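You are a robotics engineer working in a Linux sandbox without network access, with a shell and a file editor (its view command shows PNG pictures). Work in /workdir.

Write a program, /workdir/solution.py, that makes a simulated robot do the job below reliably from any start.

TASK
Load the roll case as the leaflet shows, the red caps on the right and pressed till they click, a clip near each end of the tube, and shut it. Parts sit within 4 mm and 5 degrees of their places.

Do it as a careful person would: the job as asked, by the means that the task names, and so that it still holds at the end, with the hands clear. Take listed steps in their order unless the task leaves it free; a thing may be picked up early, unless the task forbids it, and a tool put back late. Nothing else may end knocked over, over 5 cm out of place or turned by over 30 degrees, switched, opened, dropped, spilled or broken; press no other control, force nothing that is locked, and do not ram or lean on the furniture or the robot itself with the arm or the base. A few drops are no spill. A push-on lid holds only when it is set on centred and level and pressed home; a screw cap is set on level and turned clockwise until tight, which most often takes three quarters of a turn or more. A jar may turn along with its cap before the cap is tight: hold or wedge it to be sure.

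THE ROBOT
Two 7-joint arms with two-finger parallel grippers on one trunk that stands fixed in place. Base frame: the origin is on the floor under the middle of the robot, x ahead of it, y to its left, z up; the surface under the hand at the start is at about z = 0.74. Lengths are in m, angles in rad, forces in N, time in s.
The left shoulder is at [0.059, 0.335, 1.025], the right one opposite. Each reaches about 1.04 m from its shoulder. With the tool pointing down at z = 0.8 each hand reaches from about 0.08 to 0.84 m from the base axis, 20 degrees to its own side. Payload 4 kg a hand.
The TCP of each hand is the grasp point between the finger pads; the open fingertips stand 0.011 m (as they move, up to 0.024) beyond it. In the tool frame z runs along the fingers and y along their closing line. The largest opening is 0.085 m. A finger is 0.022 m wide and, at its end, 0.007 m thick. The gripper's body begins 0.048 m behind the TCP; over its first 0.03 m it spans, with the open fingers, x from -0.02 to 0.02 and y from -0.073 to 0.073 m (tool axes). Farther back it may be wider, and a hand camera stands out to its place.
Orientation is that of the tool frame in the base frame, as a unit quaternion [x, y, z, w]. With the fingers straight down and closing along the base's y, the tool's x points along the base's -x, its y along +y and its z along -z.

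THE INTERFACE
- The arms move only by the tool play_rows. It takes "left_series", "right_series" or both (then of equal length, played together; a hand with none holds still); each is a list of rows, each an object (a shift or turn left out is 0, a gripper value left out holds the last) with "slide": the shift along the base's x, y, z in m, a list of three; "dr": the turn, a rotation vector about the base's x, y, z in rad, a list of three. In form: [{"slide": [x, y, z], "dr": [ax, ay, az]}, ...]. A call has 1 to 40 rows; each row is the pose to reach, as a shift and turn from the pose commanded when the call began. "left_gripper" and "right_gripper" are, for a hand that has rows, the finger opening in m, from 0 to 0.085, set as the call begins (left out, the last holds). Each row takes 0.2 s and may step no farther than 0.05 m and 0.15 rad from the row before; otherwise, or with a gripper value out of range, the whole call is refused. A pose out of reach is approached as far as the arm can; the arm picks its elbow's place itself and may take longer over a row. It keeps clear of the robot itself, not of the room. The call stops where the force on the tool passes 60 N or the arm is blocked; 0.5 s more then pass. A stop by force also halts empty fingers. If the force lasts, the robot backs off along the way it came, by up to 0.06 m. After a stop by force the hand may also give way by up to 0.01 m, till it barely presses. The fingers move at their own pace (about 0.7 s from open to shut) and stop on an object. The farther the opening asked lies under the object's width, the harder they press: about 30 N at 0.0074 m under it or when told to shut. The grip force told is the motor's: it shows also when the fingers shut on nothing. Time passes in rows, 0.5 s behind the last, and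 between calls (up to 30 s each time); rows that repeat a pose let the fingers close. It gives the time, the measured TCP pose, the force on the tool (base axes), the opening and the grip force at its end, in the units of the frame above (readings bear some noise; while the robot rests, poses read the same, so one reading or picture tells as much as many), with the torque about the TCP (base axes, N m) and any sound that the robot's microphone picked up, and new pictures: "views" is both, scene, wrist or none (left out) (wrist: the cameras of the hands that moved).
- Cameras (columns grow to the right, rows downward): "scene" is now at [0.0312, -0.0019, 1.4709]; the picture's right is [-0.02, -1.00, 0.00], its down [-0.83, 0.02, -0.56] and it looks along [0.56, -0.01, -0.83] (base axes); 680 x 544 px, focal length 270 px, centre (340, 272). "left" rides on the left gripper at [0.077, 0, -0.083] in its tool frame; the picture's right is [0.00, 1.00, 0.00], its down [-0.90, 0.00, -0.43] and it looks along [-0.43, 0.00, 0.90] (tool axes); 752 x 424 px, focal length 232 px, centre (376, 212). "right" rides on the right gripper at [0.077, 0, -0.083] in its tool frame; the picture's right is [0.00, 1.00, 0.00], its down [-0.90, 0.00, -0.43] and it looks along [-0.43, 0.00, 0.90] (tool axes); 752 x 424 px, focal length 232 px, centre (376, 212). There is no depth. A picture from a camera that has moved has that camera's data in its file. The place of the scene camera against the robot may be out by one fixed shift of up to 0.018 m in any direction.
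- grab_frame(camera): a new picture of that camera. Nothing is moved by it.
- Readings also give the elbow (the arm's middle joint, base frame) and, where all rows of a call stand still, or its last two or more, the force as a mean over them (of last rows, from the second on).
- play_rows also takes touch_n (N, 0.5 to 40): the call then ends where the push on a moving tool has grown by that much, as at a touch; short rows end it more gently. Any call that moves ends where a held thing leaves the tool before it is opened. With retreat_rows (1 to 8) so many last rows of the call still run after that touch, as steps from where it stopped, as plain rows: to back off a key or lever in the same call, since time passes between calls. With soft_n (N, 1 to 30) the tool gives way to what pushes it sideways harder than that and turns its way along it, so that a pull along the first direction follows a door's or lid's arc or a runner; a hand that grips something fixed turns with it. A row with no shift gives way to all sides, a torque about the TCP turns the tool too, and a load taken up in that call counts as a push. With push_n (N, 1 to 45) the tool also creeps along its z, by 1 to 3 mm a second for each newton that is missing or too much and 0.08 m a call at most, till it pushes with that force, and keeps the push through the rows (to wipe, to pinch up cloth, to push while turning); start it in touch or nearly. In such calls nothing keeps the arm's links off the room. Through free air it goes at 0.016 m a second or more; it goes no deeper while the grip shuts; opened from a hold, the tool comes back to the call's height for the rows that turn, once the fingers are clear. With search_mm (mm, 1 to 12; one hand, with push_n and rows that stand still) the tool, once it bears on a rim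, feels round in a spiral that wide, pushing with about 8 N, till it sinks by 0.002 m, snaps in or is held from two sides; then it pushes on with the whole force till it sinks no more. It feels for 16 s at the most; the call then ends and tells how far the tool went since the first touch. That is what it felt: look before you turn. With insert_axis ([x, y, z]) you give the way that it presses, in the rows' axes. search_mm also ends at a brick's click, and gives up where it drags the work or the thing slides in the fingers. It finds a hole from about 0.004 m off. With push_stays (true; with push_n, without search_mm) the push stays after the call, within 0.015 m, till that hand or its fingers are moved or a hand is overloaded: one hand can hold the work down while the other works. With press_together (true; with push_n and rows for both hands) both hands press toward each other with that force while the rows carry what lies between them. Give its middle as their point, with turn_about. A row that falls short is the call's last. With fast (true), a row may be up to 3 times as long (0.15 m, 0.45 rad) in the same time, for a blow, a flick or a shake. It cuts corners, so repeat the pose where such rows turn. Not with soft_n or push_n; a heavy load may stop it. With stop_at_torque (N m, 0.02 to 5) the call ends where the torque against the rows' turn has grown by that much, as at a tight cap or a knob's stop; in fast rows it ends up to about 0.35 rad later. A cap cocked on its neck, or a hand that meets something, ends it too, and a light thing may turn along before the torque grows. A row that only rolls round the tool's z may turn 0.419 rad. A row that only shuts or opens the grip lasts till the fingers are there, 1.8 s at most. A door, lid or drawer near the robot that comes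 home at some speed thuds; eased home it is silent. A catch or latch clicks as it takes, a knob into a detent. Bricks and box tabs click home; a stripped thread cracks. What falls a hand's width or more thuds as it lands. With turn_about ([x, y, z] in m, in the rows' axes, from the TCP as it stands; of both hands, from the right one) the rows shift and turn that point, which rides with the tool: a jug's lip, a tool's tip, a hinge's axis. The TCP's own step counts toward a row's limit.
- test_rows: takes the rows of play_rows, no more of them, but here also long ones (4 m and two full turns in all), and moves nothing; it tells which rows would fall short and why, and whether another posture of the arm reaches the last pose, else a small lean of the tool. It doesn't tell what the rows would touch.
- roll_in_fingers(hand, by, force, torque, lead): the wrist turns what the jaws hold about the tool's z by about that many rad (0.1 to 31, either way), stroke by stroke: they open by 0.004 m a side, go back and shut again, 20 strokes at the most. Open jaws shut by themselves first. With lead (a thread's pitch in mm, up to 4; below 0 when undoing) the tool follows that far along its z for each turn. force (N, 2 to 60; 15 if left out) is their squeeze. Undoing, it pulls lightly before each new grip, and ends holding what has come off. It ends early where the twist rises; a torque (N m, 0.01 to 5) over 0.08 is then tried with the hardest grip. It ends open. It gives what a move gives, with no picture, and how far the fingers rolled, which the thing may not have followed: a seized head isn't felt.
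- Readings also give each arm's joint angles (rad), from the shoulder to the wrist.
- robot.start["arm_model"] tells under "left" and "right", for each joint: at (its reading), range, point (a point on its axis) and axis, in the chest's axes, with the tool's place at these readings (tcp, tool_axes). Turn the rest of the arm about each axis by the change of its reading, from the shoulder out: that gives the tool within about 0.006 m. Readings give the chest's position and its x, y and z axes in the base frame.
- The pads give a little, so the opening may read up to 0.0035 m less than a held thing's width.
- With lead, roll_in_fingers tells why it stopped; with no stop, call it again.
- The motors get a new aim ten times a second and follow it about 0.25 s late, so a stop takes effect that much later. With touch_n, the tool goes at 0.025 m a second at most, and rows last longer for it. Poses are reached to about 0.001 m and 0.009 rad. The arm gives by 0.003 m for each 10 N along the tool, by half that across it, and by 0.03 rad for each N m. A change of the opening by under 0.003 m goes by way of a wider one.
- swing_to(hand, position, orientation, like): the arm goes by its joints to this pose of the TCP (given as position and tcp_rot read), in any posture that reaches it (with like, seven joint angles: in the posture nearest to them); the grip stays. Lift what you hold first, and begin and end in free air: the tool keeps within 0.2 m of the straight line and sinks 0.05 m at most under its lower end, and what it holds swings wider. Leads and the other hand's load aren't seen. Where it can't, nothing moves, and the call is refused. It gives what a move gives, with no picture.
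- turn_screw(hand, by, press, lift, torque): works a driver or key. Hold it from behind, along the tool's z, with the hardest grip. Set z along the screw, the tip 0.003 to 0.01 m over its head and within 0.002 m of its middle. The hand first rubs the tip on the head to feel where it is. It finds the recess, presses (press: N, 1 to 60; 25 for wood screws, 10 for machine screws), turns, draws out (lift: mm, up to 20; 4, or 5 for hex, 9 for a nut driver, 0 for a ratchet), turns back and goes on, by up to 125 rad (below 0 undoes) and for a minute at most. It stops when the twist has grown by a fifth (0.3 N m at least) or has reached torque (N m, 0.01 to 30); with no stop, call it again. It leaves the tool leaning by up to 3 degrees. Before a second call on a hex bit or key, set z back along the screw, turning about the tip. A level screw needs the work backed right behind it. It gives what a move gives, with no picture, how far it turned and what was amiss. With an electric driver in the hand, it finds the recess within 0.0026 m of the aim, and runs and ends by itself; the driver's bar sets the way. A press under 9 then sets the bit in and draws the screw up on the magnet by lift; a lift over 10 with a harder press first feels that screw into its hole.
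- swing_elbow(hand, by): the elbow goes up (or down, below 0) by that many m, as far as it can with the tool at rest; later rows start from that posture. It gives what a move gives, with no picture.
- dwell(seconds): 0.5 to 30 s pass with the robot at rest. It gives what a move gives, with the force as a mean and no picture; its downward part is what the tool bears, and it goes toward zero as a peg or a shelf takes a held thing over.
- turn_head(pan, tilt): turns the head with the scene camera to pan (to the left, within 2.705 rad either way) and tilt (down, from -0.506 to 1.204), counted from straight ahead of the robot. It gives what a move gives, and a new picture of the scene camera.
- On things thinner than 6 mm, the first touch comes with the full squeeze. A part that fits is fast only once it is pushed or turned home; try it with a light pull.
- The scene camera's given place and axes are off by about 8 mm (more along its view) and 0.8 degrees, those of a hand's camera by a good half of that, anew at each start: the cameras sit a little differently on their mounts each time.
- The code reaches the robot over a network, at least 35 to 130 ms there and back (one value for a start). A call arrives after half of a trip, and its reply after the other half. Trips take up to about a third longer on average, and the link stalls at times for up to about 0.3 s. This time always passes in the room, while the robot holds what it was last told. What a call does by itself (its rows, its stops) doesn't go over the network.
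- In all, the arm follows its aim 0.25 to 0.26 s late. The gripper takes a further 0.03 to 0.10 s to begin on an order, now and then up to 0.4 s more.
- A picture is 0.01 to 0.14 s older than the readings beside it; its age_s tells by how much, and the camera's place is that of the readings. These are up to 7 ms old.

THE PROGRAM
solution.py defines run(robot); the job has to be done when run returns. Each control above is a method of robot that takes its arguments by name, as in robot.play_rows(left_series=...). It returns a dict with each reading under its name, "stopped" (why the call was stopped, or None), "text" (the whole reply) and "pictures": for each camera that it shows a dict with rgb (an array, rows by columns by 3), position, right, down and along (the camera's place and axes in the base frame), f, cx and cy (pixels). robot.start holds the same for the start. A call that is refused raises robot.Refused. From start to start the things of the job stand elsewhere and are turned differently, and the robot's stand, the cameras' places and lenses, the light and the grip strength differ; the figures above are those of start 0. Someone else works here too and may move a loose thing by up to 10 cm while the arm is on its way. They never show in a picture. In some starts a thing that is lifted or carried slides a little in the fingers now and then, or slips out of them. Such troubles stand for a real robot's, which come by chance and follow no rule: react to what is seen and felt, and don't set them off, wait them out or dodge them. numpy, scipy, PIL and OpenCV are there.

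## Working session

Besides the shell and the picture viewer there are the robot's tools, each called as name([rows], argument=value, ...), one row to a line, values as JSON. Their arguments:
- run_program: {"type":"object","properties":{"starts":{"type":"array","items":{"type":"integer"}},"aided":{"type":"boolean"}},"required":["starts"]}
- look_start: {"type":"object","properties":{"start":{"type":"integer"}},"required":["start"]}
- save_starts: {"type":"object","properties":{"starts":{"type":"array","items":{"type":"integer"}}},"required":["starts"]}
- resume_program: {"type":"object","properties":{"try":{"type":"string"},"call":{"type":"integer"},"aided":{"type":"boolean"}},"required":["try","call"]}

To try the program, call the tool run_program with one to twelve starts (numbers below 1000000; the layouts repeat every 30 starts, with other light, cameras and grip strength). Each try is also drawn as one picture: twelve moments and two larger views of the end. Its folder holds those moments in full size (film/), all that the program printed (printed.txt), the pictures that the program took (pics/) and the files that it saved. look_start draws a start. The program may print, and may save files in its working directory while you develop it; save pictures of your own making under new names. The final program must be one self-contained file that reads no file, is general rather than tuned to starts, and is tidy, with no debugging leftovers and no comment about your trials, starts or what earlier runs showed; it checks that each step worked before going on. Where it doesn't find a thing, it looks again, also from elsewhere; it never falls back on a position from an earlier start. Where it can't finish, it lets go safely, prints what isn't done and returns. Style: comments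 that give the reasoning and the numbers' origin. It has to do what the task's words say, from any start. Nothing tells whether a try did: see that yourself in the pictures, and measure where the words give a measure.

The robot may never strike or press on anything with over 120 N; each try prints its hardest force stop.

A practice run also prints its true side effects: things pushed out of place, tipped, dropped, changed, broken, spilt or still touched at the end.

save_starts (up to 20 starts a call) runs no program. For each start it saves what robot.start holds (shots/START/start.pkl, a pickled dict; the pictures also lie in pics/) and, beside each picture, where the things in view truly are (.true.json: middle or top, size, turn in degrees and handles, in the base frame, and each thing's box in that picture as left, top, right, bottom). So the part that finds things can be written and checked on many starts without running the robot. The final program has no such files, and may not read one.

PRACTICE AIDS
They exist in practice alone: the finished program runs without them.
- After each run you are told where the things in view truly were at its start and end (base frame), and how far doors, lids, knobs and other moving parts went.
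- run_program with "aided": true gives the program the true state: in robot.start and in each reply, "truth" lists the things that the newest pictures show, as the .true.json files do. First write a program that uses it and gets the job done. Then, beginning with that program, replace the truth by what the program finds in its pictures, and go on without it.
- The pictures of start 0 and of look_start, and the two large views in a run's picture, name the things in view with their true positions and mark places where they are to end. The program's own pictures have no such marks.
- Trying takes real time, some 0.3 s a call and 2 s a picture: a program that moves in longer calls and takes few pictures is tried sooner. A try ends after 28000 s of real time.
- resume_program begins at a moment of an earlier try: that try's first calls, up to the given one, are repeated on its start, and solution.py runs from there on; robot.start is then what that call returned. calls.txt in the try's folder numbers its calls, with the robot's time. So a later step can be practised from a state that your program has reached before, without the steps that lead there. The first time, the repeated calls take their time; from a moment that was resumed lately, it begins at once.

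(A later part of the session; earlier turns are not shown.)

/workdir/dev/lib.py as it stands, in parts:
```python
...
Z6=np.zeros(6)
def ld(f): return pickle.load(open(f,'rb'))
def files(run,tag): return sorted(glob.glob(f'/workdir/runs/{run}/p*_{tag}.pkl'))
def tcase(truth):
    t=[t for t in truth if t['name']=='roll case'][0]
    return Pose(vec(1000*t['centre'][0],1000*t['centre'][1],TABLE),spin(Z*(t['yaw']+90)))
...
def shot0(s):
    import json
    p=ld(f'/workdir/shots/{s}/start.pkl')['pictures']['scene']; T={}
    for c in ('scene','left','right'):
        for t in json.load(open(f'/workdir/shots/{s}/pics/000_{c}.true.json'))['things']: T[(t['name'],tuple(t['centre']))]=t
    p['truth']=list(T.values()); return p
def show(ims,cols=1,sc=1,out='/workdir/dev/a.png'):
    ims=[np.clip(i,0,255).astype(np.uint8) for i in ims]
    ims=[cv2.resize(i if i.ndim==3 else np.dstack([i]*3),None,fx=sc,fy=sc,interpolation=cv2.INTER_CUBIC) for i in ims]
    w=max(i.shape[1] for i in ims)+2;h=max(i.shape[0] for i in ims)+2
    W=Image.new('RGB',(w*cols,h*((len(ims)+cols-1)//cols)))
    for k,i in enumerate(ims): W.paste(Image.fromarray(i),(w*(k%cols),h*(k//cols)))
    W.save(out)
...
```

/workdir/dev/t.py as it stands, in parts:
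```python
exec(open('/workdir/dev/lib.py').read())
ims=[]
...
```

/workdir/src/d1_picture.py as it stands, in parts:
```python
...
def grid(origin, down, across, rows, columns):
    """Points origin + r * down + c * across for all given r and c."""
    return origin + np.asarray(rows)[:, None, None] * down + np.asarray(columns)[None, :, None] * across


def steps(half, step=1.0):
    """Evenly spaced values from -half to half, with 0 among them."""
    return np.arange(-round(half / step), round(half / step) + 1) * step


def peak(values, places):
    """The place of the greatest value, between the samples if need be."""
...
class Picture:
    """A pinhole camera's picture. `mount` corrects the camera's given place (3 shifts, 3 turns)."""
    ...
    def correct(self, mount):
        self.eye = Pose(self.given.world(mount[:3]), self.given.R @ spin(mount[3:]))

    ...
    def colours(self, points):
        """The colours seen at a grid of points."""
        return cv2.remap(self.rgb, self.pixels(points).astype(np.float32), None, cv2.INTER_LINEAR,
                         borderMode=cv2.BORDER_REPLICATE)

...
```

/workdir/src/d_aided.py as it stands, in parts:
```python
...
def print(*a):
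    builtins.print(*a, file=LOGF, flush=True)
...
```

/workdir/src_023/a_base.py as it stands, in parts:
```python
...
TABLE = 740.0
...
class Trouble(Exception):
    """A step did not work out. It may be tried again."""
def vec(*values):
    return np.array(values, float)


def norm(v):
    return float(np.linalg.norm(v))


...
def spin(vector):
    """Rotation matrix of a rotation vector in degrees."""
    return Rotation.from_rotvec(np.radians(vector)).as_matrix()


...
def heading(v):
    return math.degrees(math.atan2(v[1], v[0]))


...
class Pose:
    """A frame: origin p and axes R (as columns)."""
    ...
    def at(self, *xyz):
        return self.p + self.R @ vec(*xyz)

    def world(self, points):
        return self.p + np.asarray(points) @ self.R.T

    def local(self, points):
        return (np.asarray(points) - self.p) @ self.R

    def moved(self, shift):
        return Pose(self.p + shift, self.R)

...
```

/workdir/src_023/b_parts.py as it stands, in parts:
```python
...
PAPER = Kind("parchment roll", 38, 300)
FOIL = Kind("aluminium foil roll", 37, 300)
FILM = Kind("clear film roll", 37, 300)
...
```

```bash
cd /workdir; cat src/d_aided.py src/d1_picture.py dev/lib.py dev/m.py dev/brief.sh
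```

```text
import pickle, builtins
LOGF = open('log.txt', 'w')
def print(*a):
    builtins.print(*a, file=LOGF, flush=True)
STATE = {'prev': {}, 'n': 0}
def things(reply):
    return reply.get('truth') or []
def LOG(hand, goal, reply):
    P = hand.pose
    ex = [l[:150] for l in reply['text'].split('\n') if not l.startswith(('time_s', 'left_', 'right_', 'chest', 'head pan')) and 'joints allow' not in l]
    near = ''
    if hand.gap > 3 and reply[hand.side + '_finger_force'] > 8:
        c = [t for t in things(reply) if 'tray' not in t['name'] and 'case' not in t['name']]
        c = [(norm((P.local(1000 * np.array(t['centre'])) - [0, 0, 15]) * [0.1, 1, 1]), k, t) for k, t in enumerate(c)]
        if c:
            t = min(c)[2]
            near = f" HOLD {t['name'][-8:]} {P.local(1000 * np.array(t['centre'])).round(1)} t{t['tilt']}"
    print(f"{hand.side[0]} {reply['time_s']:.1f} {goal.p.round(0)} e{(P.p - goal.p).round(1)} F{reply[hand.side + '_ft_force']} g{hand.gap:.1f} el{reply[hand.side + '_elbow'][2]:.2f} s{hand.swivel()[0]:.0f} q{np.round(reply[hand.side + '_joint angles'], 1).tolist()}{near}", *ex)
def LOGTEST(hand, way, reply):
    r = reply.get(hand.side + " hand would fall short")
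    if r: print('   test', hand.side, way[-1].p.round(0), r[:140])

EYE = Pose(vec(77, 0, -83), np.column_stack([Y, spin(Y * -25.5) @ -X, spin(Y * -25.5) @ Z]))

class Sight:
    def __init__(self, robot, left, right):
        self.robot, self.left, self.right = robot, left, right
        self.all = None
    def snap(self, cam, tag):
        r = self.robot.grab_frame(camera=cam)
        self.all = things(r)
        STATE['n'] += 1
        p = dict(r['pictures'][cam]); p['truth'] = self.all; p['tag'] = tag; p['cam'] = cam
        p['tools'] = {h.side: (h.pose.p, h.pose.R, h.gap) for h in (self.left, self.right)}
        pickle.dump(p, open(f"p{STATE['n']:03d}_{cam}_{tag}.pkl", 'wb'))
        for t in self.all:
            if t['name'] == 'roll case':
                c = Pose(vec(1000 * t['centre'][0], 1000 * t['centre'][1], TABLE), spin(Z * (t['yaw'] + 90)))
                if hasattr(self, 'case') and norm(c.p - self.case.p) > 0.5: print('   CASE MOVED', c.p - self.case.p)
                self.case = c
        return self.all
    def parts(self, kind):
        out = []
        for t in self.all:
            if t['name'] == kind.name:
                a = spin(Z * (t['yaw'] + 90)) @ spin(Y * (t['tilt'] - 90)) @ X
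                out.append(Part(kind, 1000 * np.array(t['centre']), a if kind.length > 100 or t['tilt'] > 45 else -Z))
        return out
    def loose(self, kind):
        c = [q for q in self.parts(kind) if q.p[2] < TABLE + 30 or q.p[2] < TABLE + 90 and abs(self.case.local(q.p)[1]) > 200]
        if not c: raise Trouble('no ' + kind.name)
        return c
    def survey(self):
        self.snap('scene', 'survey')
        print('case', self.case.p, heading(self.case.R[:, 0]))
        for hand in (self.right, self.left):
            for x, y, z, yaw, lean in ((-20, 0, 110, 0, 0), (-40, 30, 70, 30, 10), (-10, -50, 120, 90, 0), (-50, 20, 90, 150, 0), (-20, 0, 60, 90, 20)):
                pose = Pose(self.case.at(x, y * hand.sign, z + 30), self.case.R @ spin(Y * -lean) @ spin(Z * yaw * hand.sign) @ DOWN)
                if hand.can(pose):
                    hand.travel(pose)
                    self.snap(hand.side, 'cal')
            hand.park()
    def rod(self, hand, kind, hover):
        self.snap('scene', 'rod')
        part = max(self.loose(kind), key=lambda q: q.p[1])
        print('ROD', kind.name, part.p)
        for k in range(3):
            pose = hover(part)
            side = pose.moved(pose.R[:, 1] * (60 if pose.R[1, 1] * hand.sign > 0 else -60))
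            hand.travel(side); self.snap(hand.side, 'rodside')
            hand.go(pose); self.snap(hand.side, 'rodtop')
            self.snap('scene', 'rod2')
            new = min(self.loose(kind), key=lambda q: norm(q.p - part.p))
            if norm(new.p - part.p) < 3: return new
            print('   MOVED', kind.name, new.p - part.p)
            part = new
    def held_rod(self, holder, observer, held):
        part = held.out_of(holder.pose).toward(-Y * holder.sign)
        target = part.end() - part.axis * 45
        ways = []
        for lean in (35, 25, 15):
            for swing in (25, 10):
                R = self.case.R @ spin(Y * -lean) @ spin(Z * (90 - swing) * observer.sign) @ DOWN
                pose = placing(EYE.p, target + self.case.R @ vec(-165, 0, 50), R)
                ways.append([observer.rise(), pose.moved(Z * 40), pose])
        observer.travel(*observer.choose(ways))
        self.snap(observer.side, 'held')
        self.snap('scene', 'held')
        c = [q for q in self.parts(held.kind) if norm(q.p - part.p) < 80]
        if not c: raise Trouble('not held')
        p = holder.pose.local(c[0].p) * vec(1, 0, 1)
        axis = unit(p - Z * 15) if held.kind is SPINDLE else held.axis
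        print('   INHAND', held.kind.name, held.p.round(1), p.round(1), axis.round(3))
        observer.park()
        return Part(held.kind, p, axis)
    def laid_roll(self, hand, kind, x):
        hand.travel(placing(Z * 190, self.case.at(x, 0, CRADLE_Z), across(self.case.R[:, 1], -25 if x > 50 else -10)), grip=85)
        self.snap(hand.side, 'laid')
        q = self.parts(kind)[0]
        print('   LAID', self.case.local(q.p).round(1))
        return q
    def report(self):
        for k in (PAPER, FOIL, FILM, SPINDLE, CAP, TUBE, CLIP):
            print('   AT', k.name, [self.case.local(q.p).round(1).tolist() for q in self.parts(k) if q.p[2] > TABLE + 30])
    def check_lane(self, hand, kind, x):
        self.laid_roll(hand, kind, x)
        self.report()
    def check_tube(self, hand):
        hand.travel(placing(Z * 190, self.case.at(-60, 0, CRADLE_Z), across(self.case.R[:, 1] * -1, 0)), grip=85)
        self.snap(hand.side, 'tube'); self.snap('scene', 'final')
        self.report()
    def fitting(self, hand, kind, lean):
        self.snap('scene', 'fit')
        part = max(self.loose(kind), key=lambda q: q.p[1] * hand.sign)
        print('FIT', kind.name, part.p)
        for dy in (50, -30):
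            R = spin(Z * 60 * hand.sign) @ DOWN
            hand.travel(Pose(part.p + vec(20, dy * hand.sign, 110), R)); self.snap(hand.side, 'fit')
        new = min(self.loose(kind), key=lambda q: norm(q.p - part.p))
        if norm(new.p - part.p) > 3: print('   MOVED', kind.name, new.p - part.p)
        part = new
        others = [q.p for k in (CAP, CLIP) for q in self.parts(k) if norm(q.p - part.p) > 5]
        out = []
        for yaw in range(-20, 290, 15):
            if abs(part.axis[2]) < 0.5:
                R = across(part.axis if yaw > 90 else -part.axis); pose = placing(Z * 17, part.p, R)
            else:
                R = spin(Z * yaw * hand.sign) @ spin(Y * -lean) @ DOWN
                pose = placing(vec(4, 0, 19) if lean else Z * 20, part.p + Z * (2 if lean else 0), R)
            body = self.case.local(pose.world([(77, 0, -83), (100, 25, -70), (100, -25, -70), (0, 55, -30), (0, -55, -30), (0, 25, 20), (0, -25, 20)]))
            if ((abs(body[:, 0]) < 125) & (abs(body[:, 1]) < 200) & (body[:, 2] < 85)).any(): continue
            tips = pose.world([(0, 22, 15), (0, -22, 15)])
            room = min([norm((t - o)[:2]) for t in tips for o in others] + [40])
            out.append((abs(yaw - 90) / 20 - room + max(0, hand.stretch(pose) - 170), yaw, pose))
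        return part, [o[2] for o in sorted(out, key=lambda o: o[:2])]
    def still_there(self, hand, part):
        self.snap(hand.side, 'hover')
        new = min(self.loose(part.kind), key=lambda q: norm(q.p - part.p))
        if norm(new.p - part.p) > 3: print('   MOVED LATE', part.kind.name, new.p - part.p); raise Trouble('moved')
    def held_fitting(self, hand, held):
        self.snap(hand.side, 'heldfit')
        q = min(self.parts(held.kind), key=lambda q: norm(q.p - hand.pose.p))
        print('   INHAND', held.kind.name, held.p.round(1), hand.pose.local(q.p).round(1))


# ---------------------------------------------------------------- pictures

def grid(origin, down, across, rows, columns):
    """Points origin + r * down + c * across for all given r and c."""
    return origin + np.asarray(rows)[:, None, None] * down + np.asarray(columns)[None, :, None] * across


def steps(half, step=1.0):
    """Evenly spaced values from -half to half, with 0 among them."""
    return np.arange(-round(half / step), round(half / step) + 1) * step


def peak(values, places):
    """The place of the greatest value, between the samples if need be."""
    k = int(np.argmax(values))
    if 0 < k < len(values) - 1:
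        a, b, c = values[k - 1:k + 2]
        return places[k] + (places[1] - places[0]) * (a - c) / min(2 * (a - 2 * b + c), -1e-9)
    return places[k]


class Picture:
    """A pinhole camera's picture. `mount` corrects the camera's given place (3 shifts, 3 turns)."""

    def __init__(self, shot, mount):
        self.rgb = np.asarray(shot["rgb"], np.float32)
        self.given = Pose(1000 * np.array(shot["position"]),
                          np.column_stack([shot["right"], shot["down"], shot["along"]]))
        self.f, self.centre = shot["f"], vec(shot["cx"], shot["cy"]) - 0.5
        self.correct(mount)

    def correct(self, mount):
        self.eye = Pose(self.given.world(mount[:3]), self.given.R @ spin(mount[3:]))

    def pixels(self, points):
        q = self.eye.local(points)
        return self.centre + self.f * q[..., :2] / np.maximum(q[..., 2:], 1)

    def spot(self, pixel, z):
        """Where the ray of a pixel meets the height z."""
        ray = self.eye.R @ np.append((pixel - self.centre) / self.f, 1)
        return self.eye.p + ray * (z - self.eye.p[2]) / min(ray[2], -0.01)

    def colours(self, points):
        """The colours seen at a grid of points."""
        return cv2.remap(self.rgb, self.pixels(points).astype(np.float32), None, cv2.INTER_LINEAR,
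                         borderMode=cv2.BORDER_REPLICATE)

    def shows(self, points):
        """Which points are in the picture. In a hand's, the gripper fills the rows below 240."""
        u, v = np.moveaxis(self.pixels(points), -1, 0)
        height, width = self.rgb.shape[:2]
        return (u > 1) & (u < width - 2) & (v > 1) & (v < (height - 2 if height > 500 else 240))
import pickle,glob,sys,os,time
for f in ('a_base','b_parts','d1_picture','d2_case','d3_rods','d4_fittings'):
    if os.path.exists(f'/workdir/src/{f}.py'): exec(compile(open(f'/workdir/src/{f}.py').read(),f,'exec'))
from PIL import Image
Z6=np.zeros(6)
def ld(f): return pickle.load(open(f,'rb'))
def files(run,tag): return sorted(glob.glob(f'/workdir/runs/{run}/p*_{tag}.pkl'))
def tcase(truth):
    t=[t for t in truth if t['name']=='roll case'][0]
    return Pose(vec(1000*t['centre'][0],1000*t['centre'][1],TABLE),spin(Z*(t['yaw']+90)))
def tparts(truth,kind):
    out=[]
    for t in truth:
        if t['name']==kind.name:
            a=spin(Z*(t['yaw']+90))@spin(Y*(t['tilt']-90))@X
            out.append(Part(kind,1000*np.array(t['centre']),a if kind.length>100 or t['tilt']>45 else -Z))
    return out
def shot0(s):
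    import json
    p=ld(f'/workdir/shots/{s}/start.pkl')['pictures']['scene']; T={}
    for c in ('scene','left','right'):
        for t in json.load(open(f'/workdir/shots/{s}/pics/000_{c}.true.json'))['things']: T[(t['name'],tuple(t['centre']))]=t
    p['truth']=list(T.values()); return p
def show(ims,cols=1,sc=1,out='/workdir/dev/a.png'):
    ims=[np.clip(i,0,255).astype(np.uint8) for i in ims]
    ims=[cv2.resize(i if i.ndim==3 else np.dstack([i]*3),None,fx=sc,fy=sc,interpolation=cv2.INTER_CUBIC) for i in ims]
    w=max(i.shape[1] for i in ims)+2;h=max(i.shape[0] for i in ims)+2
    W=Image.new('RGB',(w*cols,h*((len(ims)+cols-1)//cols)))
    for k,i in enumerate(ims): W.paste(Image.fromarray(i),(w*(k%cols),h*(k//cols)))
    W.save(out)
np.set_printoptions(precision=2,suppress=True,linewidth=170)
import sys,pickle,glob
from PIL import Image
# m.py scale cols run:n[:crop] ...
sc,cols=float(sys.argv[1]),int(sys.argv[2]);ims=[]
for a in sys.argv[3:]:
    a=a.split(':');f=glob.glob(f'/workdir/runs/{a[0].replace("/","_start")}/p{int(a[1]):03d}_*.pkl')[0]
    im=Image.fromarray(pickle.load(open(f,'rb'))['rgb'])
    if len(a)>2: im=im.crop([int(v) for v in a[2].split(',')])
    ims.append(im.resize((int(im.width*sc),int(im.height*sc)),Image.LANCZOS))
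w=max(i.width for i in ims);h=max(i.height for i in ims)
W=Image.new('RGB',(w*cols,h*((len(ims)+cols-1)//cols)))
for k,i in enumerate(ims): W.paste(i,(w*(k%cols),h*(k//cols)))
W.save('/workdir/dev/a.png')
#!/bin/bash
# brief.sh NNN : one summary per start
for d in /workdir/runs/$1_start*; do echo "== $d"; grep -hE "MOVED|TROUBLE|SWING|test |LID|Trouble|Refused|Error|heard: [^s]|left the|slid" $d/printed.txt | cut -c1-${2:-200}; done
```

```bash
cd /workdir; cat src/e_job.py
```

```text
# ---------------------------------------------------------------- the job

class Job:
    def __init__(self, robot):
        reading = dict(robot.start)
        self.left, self.right = Hand(robot, "left", reading), Hand(robot, "right", reading)
        self.sight = Sight(robot, self.left, self.right)

    @property
    def case(self):
        return self.sight.case

    def in_case(self, x, y, z, axis, lean, depth):
        """Tool pose across the case's y axis, with the point `depth` beyond the TCP at x, y, z."""
        return placing(Z * depth, self.case.at(x, y, z), across(axis * self.case.R[:, 1], axis * -lean))

    def take(self, hand, pose, opening, kind, part=None):
        """Close on a part from the hover in front of it. A slight early touch is put up with."""
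        hand.go(pose.back(30), grip=opening)
        hand.settle()
        if part: self.sight.still_there(hand, part)
        if not hand.go(pose, touch=4):
            short = norm(hand.pose.p - pose.p)
            hand.go(hand.aim.back(2))
            if short > 9:
                hand.go(pose.back(60))
                raise Trouble(f"the fingers met something above the {kind.name}")
        hand.grip(0)
        if abs(hand.gap - kind.width) > 3.5:
            hand.grip(opening)
            hand.go(pose.back(60))
            raise Trouble(f"the fingers missed the {kind.name}")

    def pick_rod(self, hand, kind):
        return self.attempt(self.pick_rod1, hand, kind)

    def pick_fitting(self, hand, kind, lean):
        return self.attempt(self.pick_fitting1, hand, kind, lean)

    def attempt(self, step, hand, *args):
        for k in range(3):
            try:
                return step(hand, *args)
            except Trouble as t:
                print('   TROUBLE', t)
                hand.park()
        raise Trouble('gave up')

    def pick_rod1(self, hand, kind):
        """Pick a roll or the tube at its middle, a spindle next to its head. Gives it in tool axes."""
        depth = 11 if kind.width > 20 else 15
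        shift = 30 - kind.length / 2 if kind is SPINDLE else 0
        hand.go(hand.rise(), grip=85)

        def grasps(part):
            for lean in (0, 12, -12, 24, -24, 32, -32, 40, -40):
                for axis in [part.axis] if kind is SPINDLE else [part.toward(-X).axis, part.toward(X).axis]:
                    pose = placing(Z * depth, part.p + part.axis * shift, across(axis, lean))
                    if hand.stretch(pose) < 215:
                        yield [pose.back(110 if shift else 170), pose]

        part = self.sight.rod(hand, kind, lambda part: hand.choose(grasps(part))[0])
        pose = hand.choose(grasps(part))[1]
        self.take(hand, pose, kind.width + (22 if kind.width > 20 else 13), kind, part)
        held = part.within(hand.pose).toward(X)
        hand.go(hand.aim.back(30), hand.aim.back(30).moved(Z * 90))
        return Part(kind, held.p * vec(1, 0, 1), unit(held.axis * vec(1, 0, 1)))

    def show(self, held):
        """The left hand holds a rod before the lid, for the right camera to see how it sits."""
        axis = -self.case.R[:, 1]
        pose = carrying(held, self.case.at(10, held.kind.length / 2 - 110, 145), axis, 0)
        if held.kind is SPINDLE:            # its tip is swung clear of the lid before it is carried over
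            turned = self.left.drawn_in(Pose(self.left.aim.p, pose.R))
            self.left.travel(turned, pose.moved(-70 * self.case.R[:, 0]))
        self.left.travel(pose)
        return self.sight.held_rod(self.left, self.right, held)

    def lay_roll(self, kind, x):
        hand = self.left
        held = self.show(self.pick_rod(hand, kind))
        # No finger fits between the back roll and the back wall: that roll is set on the
        # front slope of its cradle by a leaning hand, and rolls home.
        x, z, lean = (x - 10, CRADLE_Z + 6, 35) if x > 50 else (x, CRADLE_Z, 15)

        def above(height):
            return carrying(held, self.case.at(x, 0, z + height), -self.case.R[:, 1], lean)

        hand.go(above(70))
        hand.settle()
        hand.go(above(-1), touch=3)
        if norm(hand.pose.p - above(0).p) > 7:
            raise Trouble(f"the {kind.name} did not go down into its cradle")
        hand.grip(kind.width + 8)
        hand.go(hand.aim.back(70))

    def take_roll(self, kind, x):
        """The right hand grips a roll in its lane. Gives the roll in tool axes."""
        hand = self.right
        lean = 52 if x > 50 else 25
        roll = self.sight.laid_roll(hand, kind, x)
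        pose = self.in_case(x - 1, -35, CRADLE_Z, 1, lean, 16)
        hand.go(pose.back(80), grip=46)
        self.take(hand, pose, 46, kind)
        return Part(kind, vec(hand.pose.local(roll.p)[0], 0, 16), X), lean

    def thread_spindle(self, kind, x):
        left, right = self.left, self.right
        right.park()
        held = self.show(self.pick_rod(left, SPINDLE))

        def feed(depth, lean):
            # Head high at first, to clear the roll tray and the leaflet's stand.
            slope = min(6, math.degrees(7 / max(depth, 1)))
            axis = self.case.R @ spin(X * slope) @ -Y
            return carrying(held, self.case.at(x, WALL, 57) + axis * (depth - SPINDLE.length / 2), axis, lean)

        depths = (12, 30, 80, 140, 220, held.end()[0] - 20)
        way = left.choose([feed(-10, lean).moved(Z * 60), feed(-10, lean)] + [feed(d, lean) for d in depths]
                          for lean in ((25, 35, 15) if x > 50 else (15, 25, 0)))
        left.travel(*way[:2])
        roll, lean = self.take_roll(kind, x)

        def roll_at(z):
            return carrying(roll, self.case.at(x, 0, z), self.case.R[:, 1], -lean)

        # Lifted this far, the core's bottom leads the tip over the right slot's bottom.
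        right.go(roll_at(55), step=10)
        right.settle()
        left.settle(about=held.end(), within=1.5)
        if not left.go(*way[2:], touch=8):
            raise Trouble("the spindle did not slide through the roll")
        left.grip(28)
        left.go(left.aim.back(45))

        def behind(y, z):
            return self.in_case(x, y + 11, z, -1, max(0, x / 4), 18)

        left.go(behind(WALL + 65, 95), behind(WALL + 65, 59), grip=8)
        if not left.go(behind(WALL + 30, 56), behind(WALL + HEAD + 3, 50), touch=8):
            raise Trouble("the spindle did not pass the right wall")
        right.go(roll_at(CRADLE_Z + 1.5), step=6)
        left.go(behind(WALL + HEAD - 2, 47), touch=3)
        left.go(left.aim.moved(self.case.R @ vec(0, 10, 0)), left.rise())
        right.grip(46)
        right.go(right.aim.back(80))
        self.sight.check_lane(right, kind, x)
        right.park()

    def pick_fitting1(self, hand, kind, lean):
        hand.go(hand.rise(), grip=85)
        part, grasps = self.sight.fitting(hand, kind, lean)
        pose = hand.choose([pose.back(90), pose] for pose in grasps)[1]
        hand.travel(pose.back(90))
        self.sight.still_there(hand, part)
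        self.take(hand, pose, kind.width + 11, kind, part)
        held = part.within(hand.pose)
        hand.go(hand.aim.moved(Z * 90))
        return Part(kind, held.p * vec(1, 0, 1), unit(held.axis * vec(1, 0, 1)))

    def press_cap(self, x):
        left, right = self.left, self.right
        left.park()
        held = self.pick_fitting(right, CAP, 28)

        def cap_at(short, lean):
            return carrying(held, self.case.at(x, -WALL - 11 - short, SLOT_Z), self.case.R[:, 1], lean)

        way = right.choose([cap_at(70, lean).moved(Z * 110), cap_at(28, lean).moved(Z * 60), cap_at(24, lean), cap_at(-4, lean)]
                           for lean in (0, -15, -30, 15))
        right.travel(*way[:2])
        right.go(way[2])
        left.travel(self.in_case(x, WALL + HEAD + 25, 190, -1, max(0, x / 4), 18), grip=8)
        left.go(self.in_case(x, WALL + HEAD + 25, 47, -1, max(0, x / 4), 18), grip=8)
        left.go(self.in_case(x, WALL + HEAD + 9, 47, -1, max(0, x / 4), 18), touch=2.5)
        right.settle(about=held.p)
        self.sight.held_fitting(right, held)
        right.heard = ""
        right.go(way[3], touch=14)
        for _ in range(3):
            if "snap" not in right.heard and norm(right.force) < 20:
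                right.go(right.aim.moved(self.case.R[:, 1] * 2.5), hold=1)
        if "snap" not in right.heard:
            raise Trouble("the cap did not click")
        left.go(left.aim.moved(self.case.R @ vec(0, 15, 0)))
        right.grip(36)
        right.go(right.aim.back(50))
        left.go(left.rise())

    def fit_tube(self):
        left, right = self.left, self.right
        left.park()
        tube = self.pick_rod(right, TUBE)
        axis = self.case.R[:, 1]
        station = self.case.at(-110, -130, 185)
        for side in (1, -1):
            left.park()
            right.travel(carrying(tube, station - axis * 170, axis * side, 0))
            clip = self.pick_fitting(left, CLIP, 0)
            right.travel(carrying(tube, station, axis * side, 0))
            tube = self.sight.held_rod(right, left, tube)
            part = tube.out_of(right.pose).toward(axis)

            def clip_at(y, lean):
                return carrying(clip, part.p + part.axis * y, -part.axis, lean)

            way = left.choose([clip_at(240, lean).moved(Z * 40), clip_at(175, lean), clip_at(158, lean), clip_at(CLIP_Y, lean)]
                              for lean in (0, 30, -30))
            left.travel(*way[:2])
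            left.settle(about=clip.p, within=0.6)
            self.sight.held_fitting(left, clip)
            if not left.go(way[2], touch=4, step=5):
                raise Trouble("the clip did not go on")
            left.go(way[3], step=15)
            left.settle(about=clip.p)
            left.grip(34)
            left.go(left.aim.moved(part.axis * 90))
        tube = self.sight.held_rod(right, left, tube)
        left.park()

        def above(height):
            return carrying(tube, self.case.at(POCKET_X, 0, POCKET_Z + height), -self.case.R[:, 1], 0)

        right.travel(above(60))
        right.go(above(28))
        right.settle()
        right.go(above(-1), touch=3)
        right.grip(24)
        right.go(right.aim.back(80))
        self.sight.check_tube(right)

    def shut_lid(self):
        """The lid's edge rides loosely between the fingers: the far one tips it over the top,
        the near one lets it down."""
        def edge(hand, y, angle, offset, reach=15):
            lean = 32 + 16 * (1 - angle / LID_OPEN)
            point = HINGE + Y * y + spin(Y * angle) @ (-X * LID)
            pose = self.in_case(*point, -hand.sign, lean, 22 - reach)
            return pose.moved(self.case.R @ spin(Y * -lean) @ X * offset)

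        def way(hand, y):
            arc = ((112, -12), (104, -21), (96, -21), (88, -16), (75, 0), (60, 10), (45, 16), (30, 16), (15, 16), (6, 16), (1, 16))
            return ([edge(hand, y, 112, -12, -45)] + [edge(hand, y, *spot) for spot in arc]
                    + [edge(hand, y, 0, 16, -25)])

        self.right.park()
        hand, y = min(((hand, y) for hand in (self.left, self.right) for y in range(-120, 121, 30)),
                      key=lambda c: max(c[0].stretch(pose) for pose in way(*c)) + abs(c[1]) / 5)
        poses = way(hand, y)
        print('LID', hand.side, y, max(hand.stretch(pose) for pose in poses))
        hand.grip(45)
        hand.heard = ""
        hand.travel(poses[0])
        hand.go(poses[1], touch=4)
        hand.go(*poses[2:-3], step=12)
        hand.go(*poses[-3:], step=5)
        hand.park()

    def run(self):
        self.left.park()
        self.right.park()
        self.sight.survey()
        for kind, x in LANES:
            self.lay_roll(kind, x)
            self.thread_spindle(kind, x)
        for _, x in LANES:
            self.press_cap(x)
        self.fit_tube()
        self.shut_lid()


def run(robot):
    Job(robot).run()
```

```bash
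cd /workdir; ls runs; ls runs/023_start3 | head -150 | tr '\n' ' '; python dev/m.py 1 2 023/3:1 023/4:1 023/3:2 023/3:4
```

```text
002_start1
004_start0
005_start0
006_start0
007_start0
008_start0
009_start0
010_start0
011_start0
012_start0
013_start0
014_start0
015_start0
016_start0
017_start0
018_start0
019_start0
020_start0
020_start1
020_start2
020_start3
021_start0
021_start2
021_start3
022_start2
022_start3
023_start2
023_start3
023_start4
023_start5
023_start6
023_start7
024_start38
024_start39
024_start40
024_start41
024_start42
024_start43
024_start44
024_start45
calls.txt film film.png p001_scene_survey.pkl p002_right_cal.pkl p003_right_cal.pkl p004_right_cal.pkl p005_right_cal.pkl p006_right_cal.pkl p007_left_cal.pkl p008_left_cal.pkl p009_left_cal.pkl p010_left_cal.pkl p011_scene_rod.pkl p012_left_rodside.pkl p013_left_rodtop.pkl p014_scene_rod2.pkl p015_left_hover.pkl p016_right_held.pkl p017_scene_held.pkl p018_scene_rod.pkl p019_left_rodside.pkl p020_left_rodtop.pkl p021_scene_rod2.pkl p022_left_hover.pkl p023_right_held.pkl p024_scene_held.pkl p025_right_laid.pkl p026_right_laid.pkl p027_scene_rod.pkl p028_left_rodside.pkl p029_left_rodtop.pkl p030_scene_rod2.pkl p031_left_hover.pkl p032_right_held.pkl p033_scene_held.pkl p034_scene_rod.pkl p035_left_rodside.pkl p036_left_rodtop.pkl p037_scene_rod2.pkl p038_left_hover.pkl p039_right_held.pkl p040_scene_held.pkl p041_right_laid.pkl p042_right_laid.pkl p043_scene_rod.pkl p044_left_rodside.pkl p045_left_rodtop.pkl p046_scene_rod2.pkl p047_left_hover.pkl p048_right_held.pkl p049_scene_held.pkl p050_scene_rod.pkl p051_left_rodside.pkl p052_left_rodtop.pkl p053_scene_rod2.pkl p054_left_hover.pkl p055_right_held.pkl p056_scene_held.pkl p057_right_laid.pkl p058_right_laid.pkl p059_scene_fit.pkl p060_right_fit.pkl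 p061_right_fit.pkl p062_right_hover.pkl p063_right_hover.pkl p064_right_heldfit.pkl p065_scene_fit.pkl p066_right_fit.pkl p067_right_fit.pkl p068_right_hover.pkl p069_right_hover.pkl p070_scene_fit.pkl p071_right_fit.pkl p072_right_fit.pkl p073_right_hover.pkl p074_right_hover.pkl p075_right_heldfit.pkl p076_scene_fit.pkl p077_right_fit.pkl p078_right_fit.pkl p079_right_hover.pkl p080_right_hover.pkl p081_right_heldfit.pkl p082_scene_rod.pkl p083_right_rodside.pkl p084_right_rodtop.pkl p085_scene_rod2.pkl p086_right_hover.pkl p087_scene_fit.pkl p088_left_fit.pkl p089_left_fit.pkl p090_left_hover.pkl p091_left_hover.pkl p092_left_held.pkl p093_scene_held.pkl p094_left_heldfit.pkl p095_scene_fit.pkl p096_left_fit.pkl p097_left_fit.pkl p098_left_hover.pkl p099_left_hover.pkl p100_left_held.pkl p101_scene_held.pkl p102_left_heldfit.pkl p103_left_held.pkl p104_scene_held.pkl p105_right_tube.pkl p106_scene_final.pkl pics printed.txt solution.py 
```

View /workdir/dev/a.png

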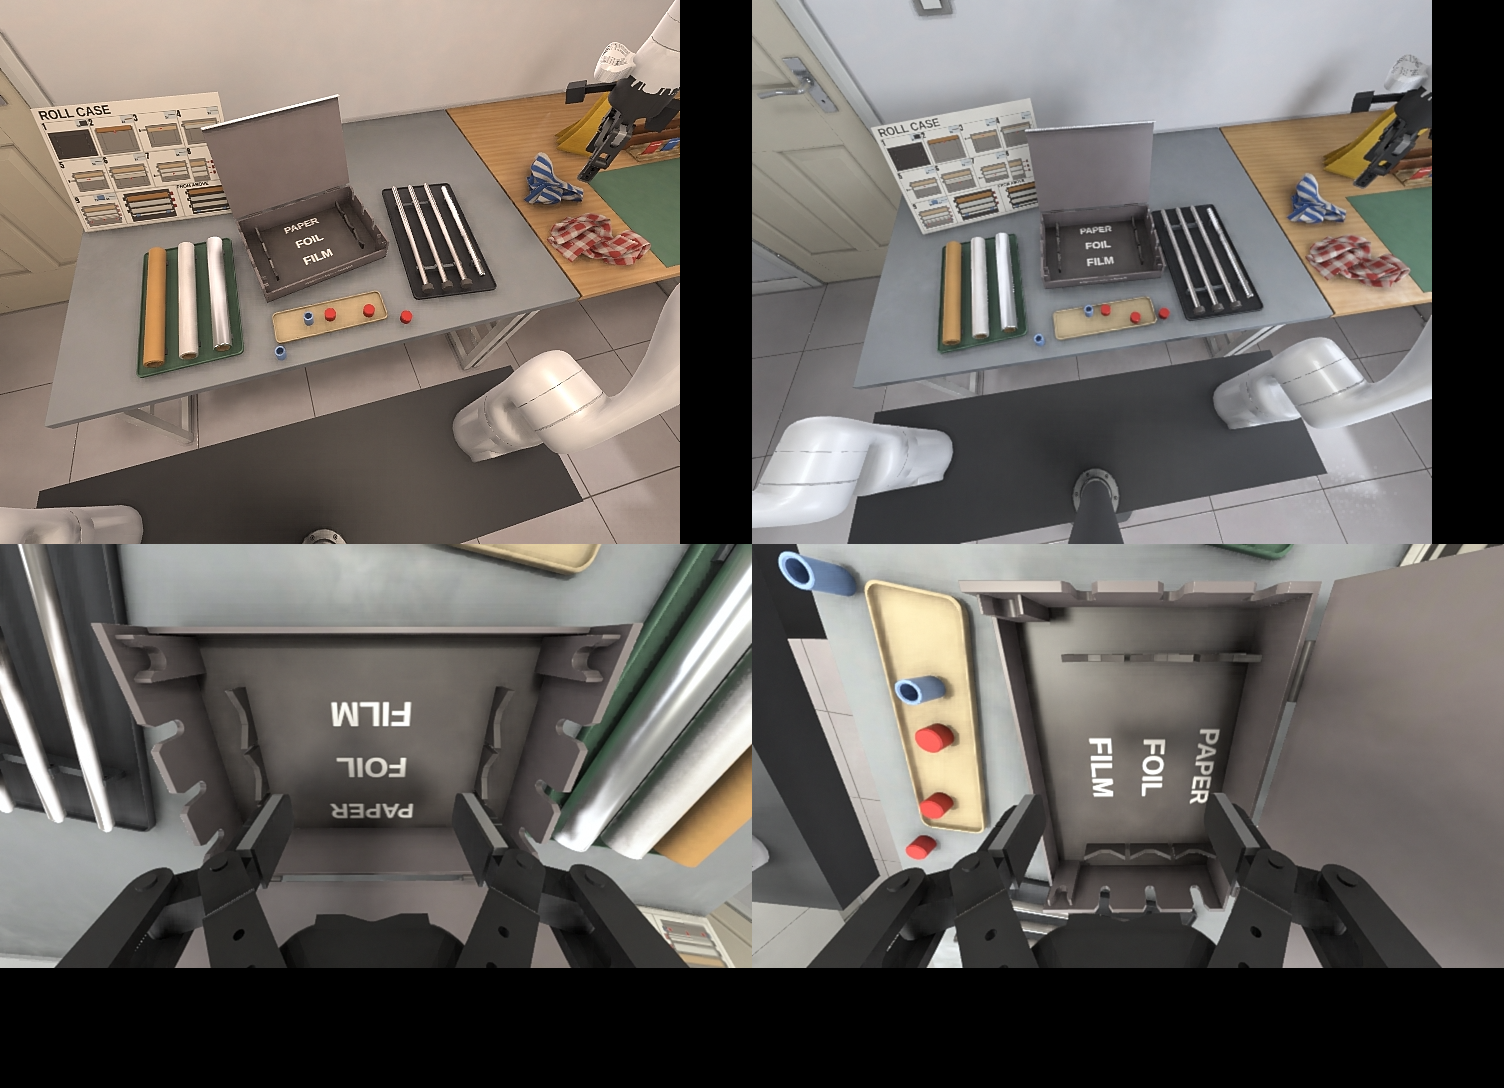

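```bash
cd /workdir; cat > src/d2_case.py <<'EOF'


# ---------------------------------------------------------------- finding the case
# PAPER, FOIL and FILM are printed in white on the dark floor of the case. They give its
# place, and seen from several sides they also give the hand cameras' errors on their mounts.

PRINT_Z = 6.3
WORDS = ((79, 48), (21, 37), (-37, 38))     # x and half length of each word, 20 mm tall
LETTERS = vec((78, 39.9), (78, 20.6), (78.3, .2), (78.3, -19.2), (78.4, -38.7),
              (20.8, 28.3), (20.9, 7.9), (21, -8.9), (21, -28.2),
              (-37.5, 28.8), (-37.3, 12.6), (-37.2, -4.2), (-37.1, -27))


def floor_of(case, xs, ys):
    return grid(case.at(0, 0, PRINT_Z), case.R[:, 0], case.R[:, 1], xs, ys)


def find_print(picture, guess, reach, turn):
    """The case's pose that fits the three words best, within reach (mm) and turn of a guess."""
    xs, ys = steps(94, 2), steps(76, 2)
    bars = sum(np.outer(abs(xs - x) <= 10, abs(ys) <= half) for x, half in WORDS)[xs > -70]
    bars = cv2.GaussianBlur(bars.astype(np.float32), None, 1)
    best = 0.0, None
    for angle in steps(turn, 2):
        case = Pose(guess.p, guess.R @ spin(Z * angle))
        us, vs = steps(94 + reach, 2)[np.sum(xs <= -70):], steps(76 + reach, 2)
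        grey = cv2.blur(picture.colours(floor_of(case, us, vs)).min(2), (5, 1))
        fit = cv2.matchTemplate(grey, bars, cv2.TM_CCOEFF_NORMED)
        i, j = np.unravel_index(fit.argmax(), fit.shape)
        if fit[i, j] > best[0]:
            shift = case.R @ vec(peak(fit[:, j], steps(reach, 2)), peak(fit[i], steps(reach, 2)), 0)
            best = fit[i, j], case.moved(shift)
    if best[0] < 0.55:
        raise Trouble("the case's print is not in sight")
    return best[1]


def find_letters(picture, case):
    """The letters that stand alone near their places: their points in the case, and pixels."""
    xs, ys = steps(100, 0.5), steps(64, 0.5)
    floor = floor_of(case, xs, ys)
    grey = picture.colours(floor).mean(2)
    strokes = cv2.morphologyEx(grey, cv2.MORPH_TOPHAT, np.ones((25, 25), np.uint8))
    brightest = np.maximum(cv2.dilate(cv2.blur(strokes, (3, 3)), np.ones((31, 31), np.uint8)), 40)
    _, _, stats, middles = cv2.connectedComponentsWithStats((strokes > brightest / 2).astype(np.uint8))
    found = []
    for (_, _, width, height, _), (column, row) in zip(stats[1:], middles[1:]):
        spot = vec(xs[0] + row / 2, ys[0] + column / 2)
        k = np.argmin(np.hypot(*(LETTERS - spot).T))
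        if norm(LETTERS[k] - spot) < 6 and 34 < height < 48 and width < 48:
            found.append((np.append(LETTERS[k], PRINT_Z), picture.pixels(case.at(*spot, PRINT_Z))))
    return found


def adjust(case, views):
    """The case's pose and the cameras' errors that explain the letters of all views best.
    `views` has a list of (picture, letters) for each camera. Also gives the misfit in pixels."""
    def unpack(v):
        return Pose(case.p + vec(v[0], v[1], 0), case.R @ spin(Z * v[2])), v[3:].reshape(-1, 6)

    def misfit(v):
        pose, mounts = unpack(v)
        errors = [v[3:] / np.tile((20, 20, 20, 2, 2, 2), len(views))]
        for mount, pictures in zip(mounts, views):
            for picture, letters in pictures:
                picture.correct(mount)
                points, pixels = map(np.array, zip(*letters))
                errors.append((picture.pixels(pose.world(points)) - pixels).ravel())
        return np.concatenate(errors)

    fit = optimize.least_squares(misfit, np.zeros(3 + 6 * len(views)), loss="soft_l1", f_scale=0.4)
    return *unpack(fit.x), float(np.median(abs(misfit(fit.x))))
EOF
cat > dev/t_case.py <<'EOF'
exec(open('/workdir/dev/lib.py').read())
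G=Pose(vec(530,0,TABLE),np.eye(3))
src=open('/workdir/src/d2_case.py').read().replace("    if best[0] < 0.55:","    global SC; SC=best[0]\n    if best[0] < 0.55:")
exec(src)
for f in files('02[0-4]_*','scene_survey'):
    p=ld(f); t=tcase(p['truth']); t0=time.time()
    try:
        c=find_print(Picture(p,Z6),G,240,30)
        print(f[14:27],round(float(SC),2),(c.p-t.p)[:2],round(heading(c.R[:,0])-heading(t.R[:,0]),1),round(time.time()-t0,2))
    except Trouble as e: print(f,SC,e)
for s in range(30):
    p=shot0(s)
    try:
        t=tcase(p['truth'])
        c=find_print(Picture(p,Z6),G,240,30)
        print(s,round(float(SC),2),(c.p-t.p)[:2],round(heading(c.R[:,0])-heading(t.R[:,0]),1))
    except Exception as e: print(s,SC,e)
EOF
python dev/t_case.py
```

```text
020_start0/p0 0.81 [ 1.98 -2.65] 0.0 0.31
020_start1/p0 0.79 [  0.89 -11.86] -1.0 0.31
020_start2/p0 0.82 [15.49 -4.23] 0.0 0.32
020_start3/p0 0.76 [ 9.73 33.11] -1.0 0.32
021_start0/p0 0.8 [ 1.96 -2.48] 0.0 0.31
021_start2/p0 0.82 [15.48 -4.53] 0.0 0.31
021_start3/p0 0.76 [ 9.93 33.4 ] -1.0 0.31
022_start2/p0 0.82 [15.47 -4.52] 0.0 0.31
022_start3/p0 0.76 [ 9.83 33.4 ] -1.0 0.31
023_start2/p0 0.82 [15.58 -4.3 ] 0.0 0.31
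023_start3/p0 0.76 [ 9.83 33.4 ] -1.0 0.31
023_start4/p0 0.85 [ 0.22 -7.28] -1.0 0.31
023_start5/p0 0.79 [ 4.87 18.32] -1.0 0.31
023_start6/p0 0.77 [-19.17   1.73] 0.0 0.31
023_start7/p0 0.78 [ 7.1 -7.1] -1.0 0.31
024_start38/p 0.82 [-2.04  8.26] -2.0 0.31
024_start39/p 0.85 [ 9.76 -6.34] 0.0 0.31
024_start40/p 0.7 [0.27 9.31] 0.0 0.31
024_start41/p 0.76 [13.7  -5.94] 0.0 0.31
024_start42/p 0.78 [ 9.46 -0.66] -1.0 0.31
024_start43/p 0.79 [  1.63 -21.43] -1.0 0.31
024_start44/p 0.85 [ -1.18 -23.23] -2.0 0.31
024_start45/p 0.73 [31.85 -1.23] -1.0 0.31
0 0.8 [ 1.98 -2.41] 0.0
1 0.79 [  0.92 -11.83] -1.0
2 0.82 [15.42 -4.51] 0.0
3 0.76 [ 9.85 33.31] -1.0
4 0.85 [ 0.22 -7.21] -1.0
5 0.79 [ 4.91 18.42] -1.0
6 0.77 [-19.14   2.05] 0.0
7 0.78 [ 7.08 -7.15] -1.0
8 0.77 [20.32  6.46] -2.0
9 0.86 [-0.83 14.08] 0.0
10 0.78 [ 9.77 -0.36] 0.0
11 0.8 [ -8.59 -11.44] -2.0
12 0.77 [11.92 20.03] -1.0
13 0.79 [ 3.33 -3.5 ] -1.0
14 0.73 [12.47 -5.43] -2.0
15 0.82 [-0.11 -3.89] -1.0
16 0.77 [-12.07 -12.29] -1.0
17 0.77 [9.66 1.27] -2.0
18 0.75 [-10.1   -6.88] -2.0
19 0.85 [ 5.01 -8.99] -1.0
20 0.74 [ 8.41 17.62] -1.0
21 0.75 [-3.89  0.07] -2.0
22 0.83 [15.79  2.35] -1.0
23 0.77 [ 3.08 13.47] -1.0
24 0.77 [20.04  6.67] 1.0
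25 0.84 [6.48 5.84] 0.0
26 0.81 [13.   17.62] -3.0
27 0.79 [ 6.78 -1.1 ] -1.0
28 0.81 [ 2.55 -5.91] -1.0
29 0.65 [-6.26 -7.13] -1.0
```

```bash
cd /workdir; cat > dev/t_ba.py <<'EOF'
exec(open('/workdir/dev/lib.py').read())
G=Pose(vec(530,0,TABLE),np.eye(3))
ims=[];offs=[[] for _ in LETTERS]
for run in ['021_start0','020_start1']+[f'023_start{k}' for k in range(2,8)]:
    p=ld(files(run,'scene_survey')[0]); t=tcase(p['truth'])
    c=find_print(Picture(p,Z6),G,240,30)
    views=[];ns=[]
    t0=time.time()
    for side in ('right','left'):
        v=[]
        for f in files(run,side+'_cal'):
            pic=Picture(ld(f),Z6)
            try: c=find_print(pic,c,50,4)
            except Trouble: ns.append('x'); continue
            L=find_letters(pic,c); ns.append(len(L))
            if len(L)>=5: v.append((pic,L))
            if run=='023_start3' or run=='023_start6': ims.append(pic.colours(floor_of(c,-steps(100,.5)[20:-60],-steps(64,.5))))
        views.append(v)
    if not all(views): print(run,'none'); continue
    c,m,e=adjust(c,views)
    print(run,ns,(c.p-t.p)[:2],round(heading(c.R[:,0])-heading(t.R[:,0]),2),m[0],m[1],round(e,3),round(time.time()-t0,1))
    for v in views:
        for pic,L in v:
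            for P,px in L:
                k=np.argmin(np.hypot(*(LETTERS-P[:2]).T))
                offs[k].append(t.local(pic.spot(px,TABLE+PRINT_Z))[:2])
print([np.round(np.median(o,0),1).tolist() for o in offs]); print([np.round(np.std(o,0),2).tolist() for o in offs],[len(o) for o in offs])
show(ims,7,.8)
EOF
python dev/t_ba.py
```

```text
021_start0 [12, 11, 12, 8, 13, 12, 13, 12, 'x', 12] [0.62 1.32] 0.05 [ 4.15  2.45 -4.03 -0.54  0.01 -0.36] [ 1.39  4.55 -3.83 -0.09  0.37 -0.39] 0.852 0.2
020_start1 [11, 12, 11, 'x', 12, 12, 8, 9, 'x', 13] [0.56 1.32] -0.17 [-0.12  1.77 -3.4   0.05 -0.7   0.01] [-8.24 -6.44 -3.64  0.14  0.64  0.29] 0.763 0.2
023_start2 [13, 13, 12, 12, 13, 13, 11, 12, 9, 13] [1.15 1.44] -0.45 [ 5.69 -5.94 -9.96  0.38 -0.23 -0.2 ] [ 3.69  3.81 -5.33 -0.15 -0.23  0.45] 0.853 0.2
023_start3 ['x', 10, 10, 'x', 13, 'x', 'x', 'x', 13] [-0.74  2.13] -0.59 [ 3.32  0.64 -4.71 -0.5  -0.28 -0.09] [ -9.29  -4.14 -11.53  -0.57   2.02   0.22] 0.613 0.2
023_start4 [11, 12, 11, 8, 12, 10, 9, 10, 8, 11] [0.87 1.56] 0.11 [ 0.66 -2.83 -3.53 -0.15 -0.5  -0.2 ] [-0.91  5.51  1.81  0.41  1.   -0.2 ] 0.846 0.2
023_start5 [11, 12, 9, 'x', 12, 13, 13, 11, 'x', 13] [1.24 2.08] -0.54 [ 3.31 -6.89 -5.85 -0.36 -0.38 -0.13] [  3.96   0.04 -10.84   0.25   0.41   0.04] 0.782 0.2
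023_start6 [9, 6, 6, 5, 8, 8, 7, 9, 6, 8] [0.6  2.26] 0.39 [ 3.48 -1.95  3.93 -1.13 -0.99 -0.56] [-1.12 -2.5  -0.27  0.69  0.94 -0.69] 0.776 0.3
023_start7 [11, 11, 9, 8, 12, 12, 11, 9, 10, 11] [1.55 1.68] -0.12 [-0.23  2.46 -3.84  0.16 -0.11 -0.14] [ 9.71  2.05 -3.35  0.74 -0.49 -0.96] 0.893 0.2
[[80.2, 41.1], [77.7, 22.0], [80.5, 3.1], [78.7, -16.3], [79.6, -37.1], [22.6, 29.5], [21.2, 4.9], [21.1, -12.4], [18.5, -24.1], [-35.2, 30.4], [-36.9, 13.6], [-39.5, 1.8], [-36.6, -25.0]]
[[0.79, 0.59], [0.59, 0.57], [0.69, 0.61], [0.85, 0.63], [0.64, 0.53], [0.68, 0.44], [0.61, 0.41], [0.64, 0.45], [0.66, 0.44], [0.73, 0.6], [0.61, 0.61], [0.62, 0.6], [0.63, 0.58]] [64, 60, 68, 64, 62, 63, 46, 63, 65, 53, 58, 47, 19]
```

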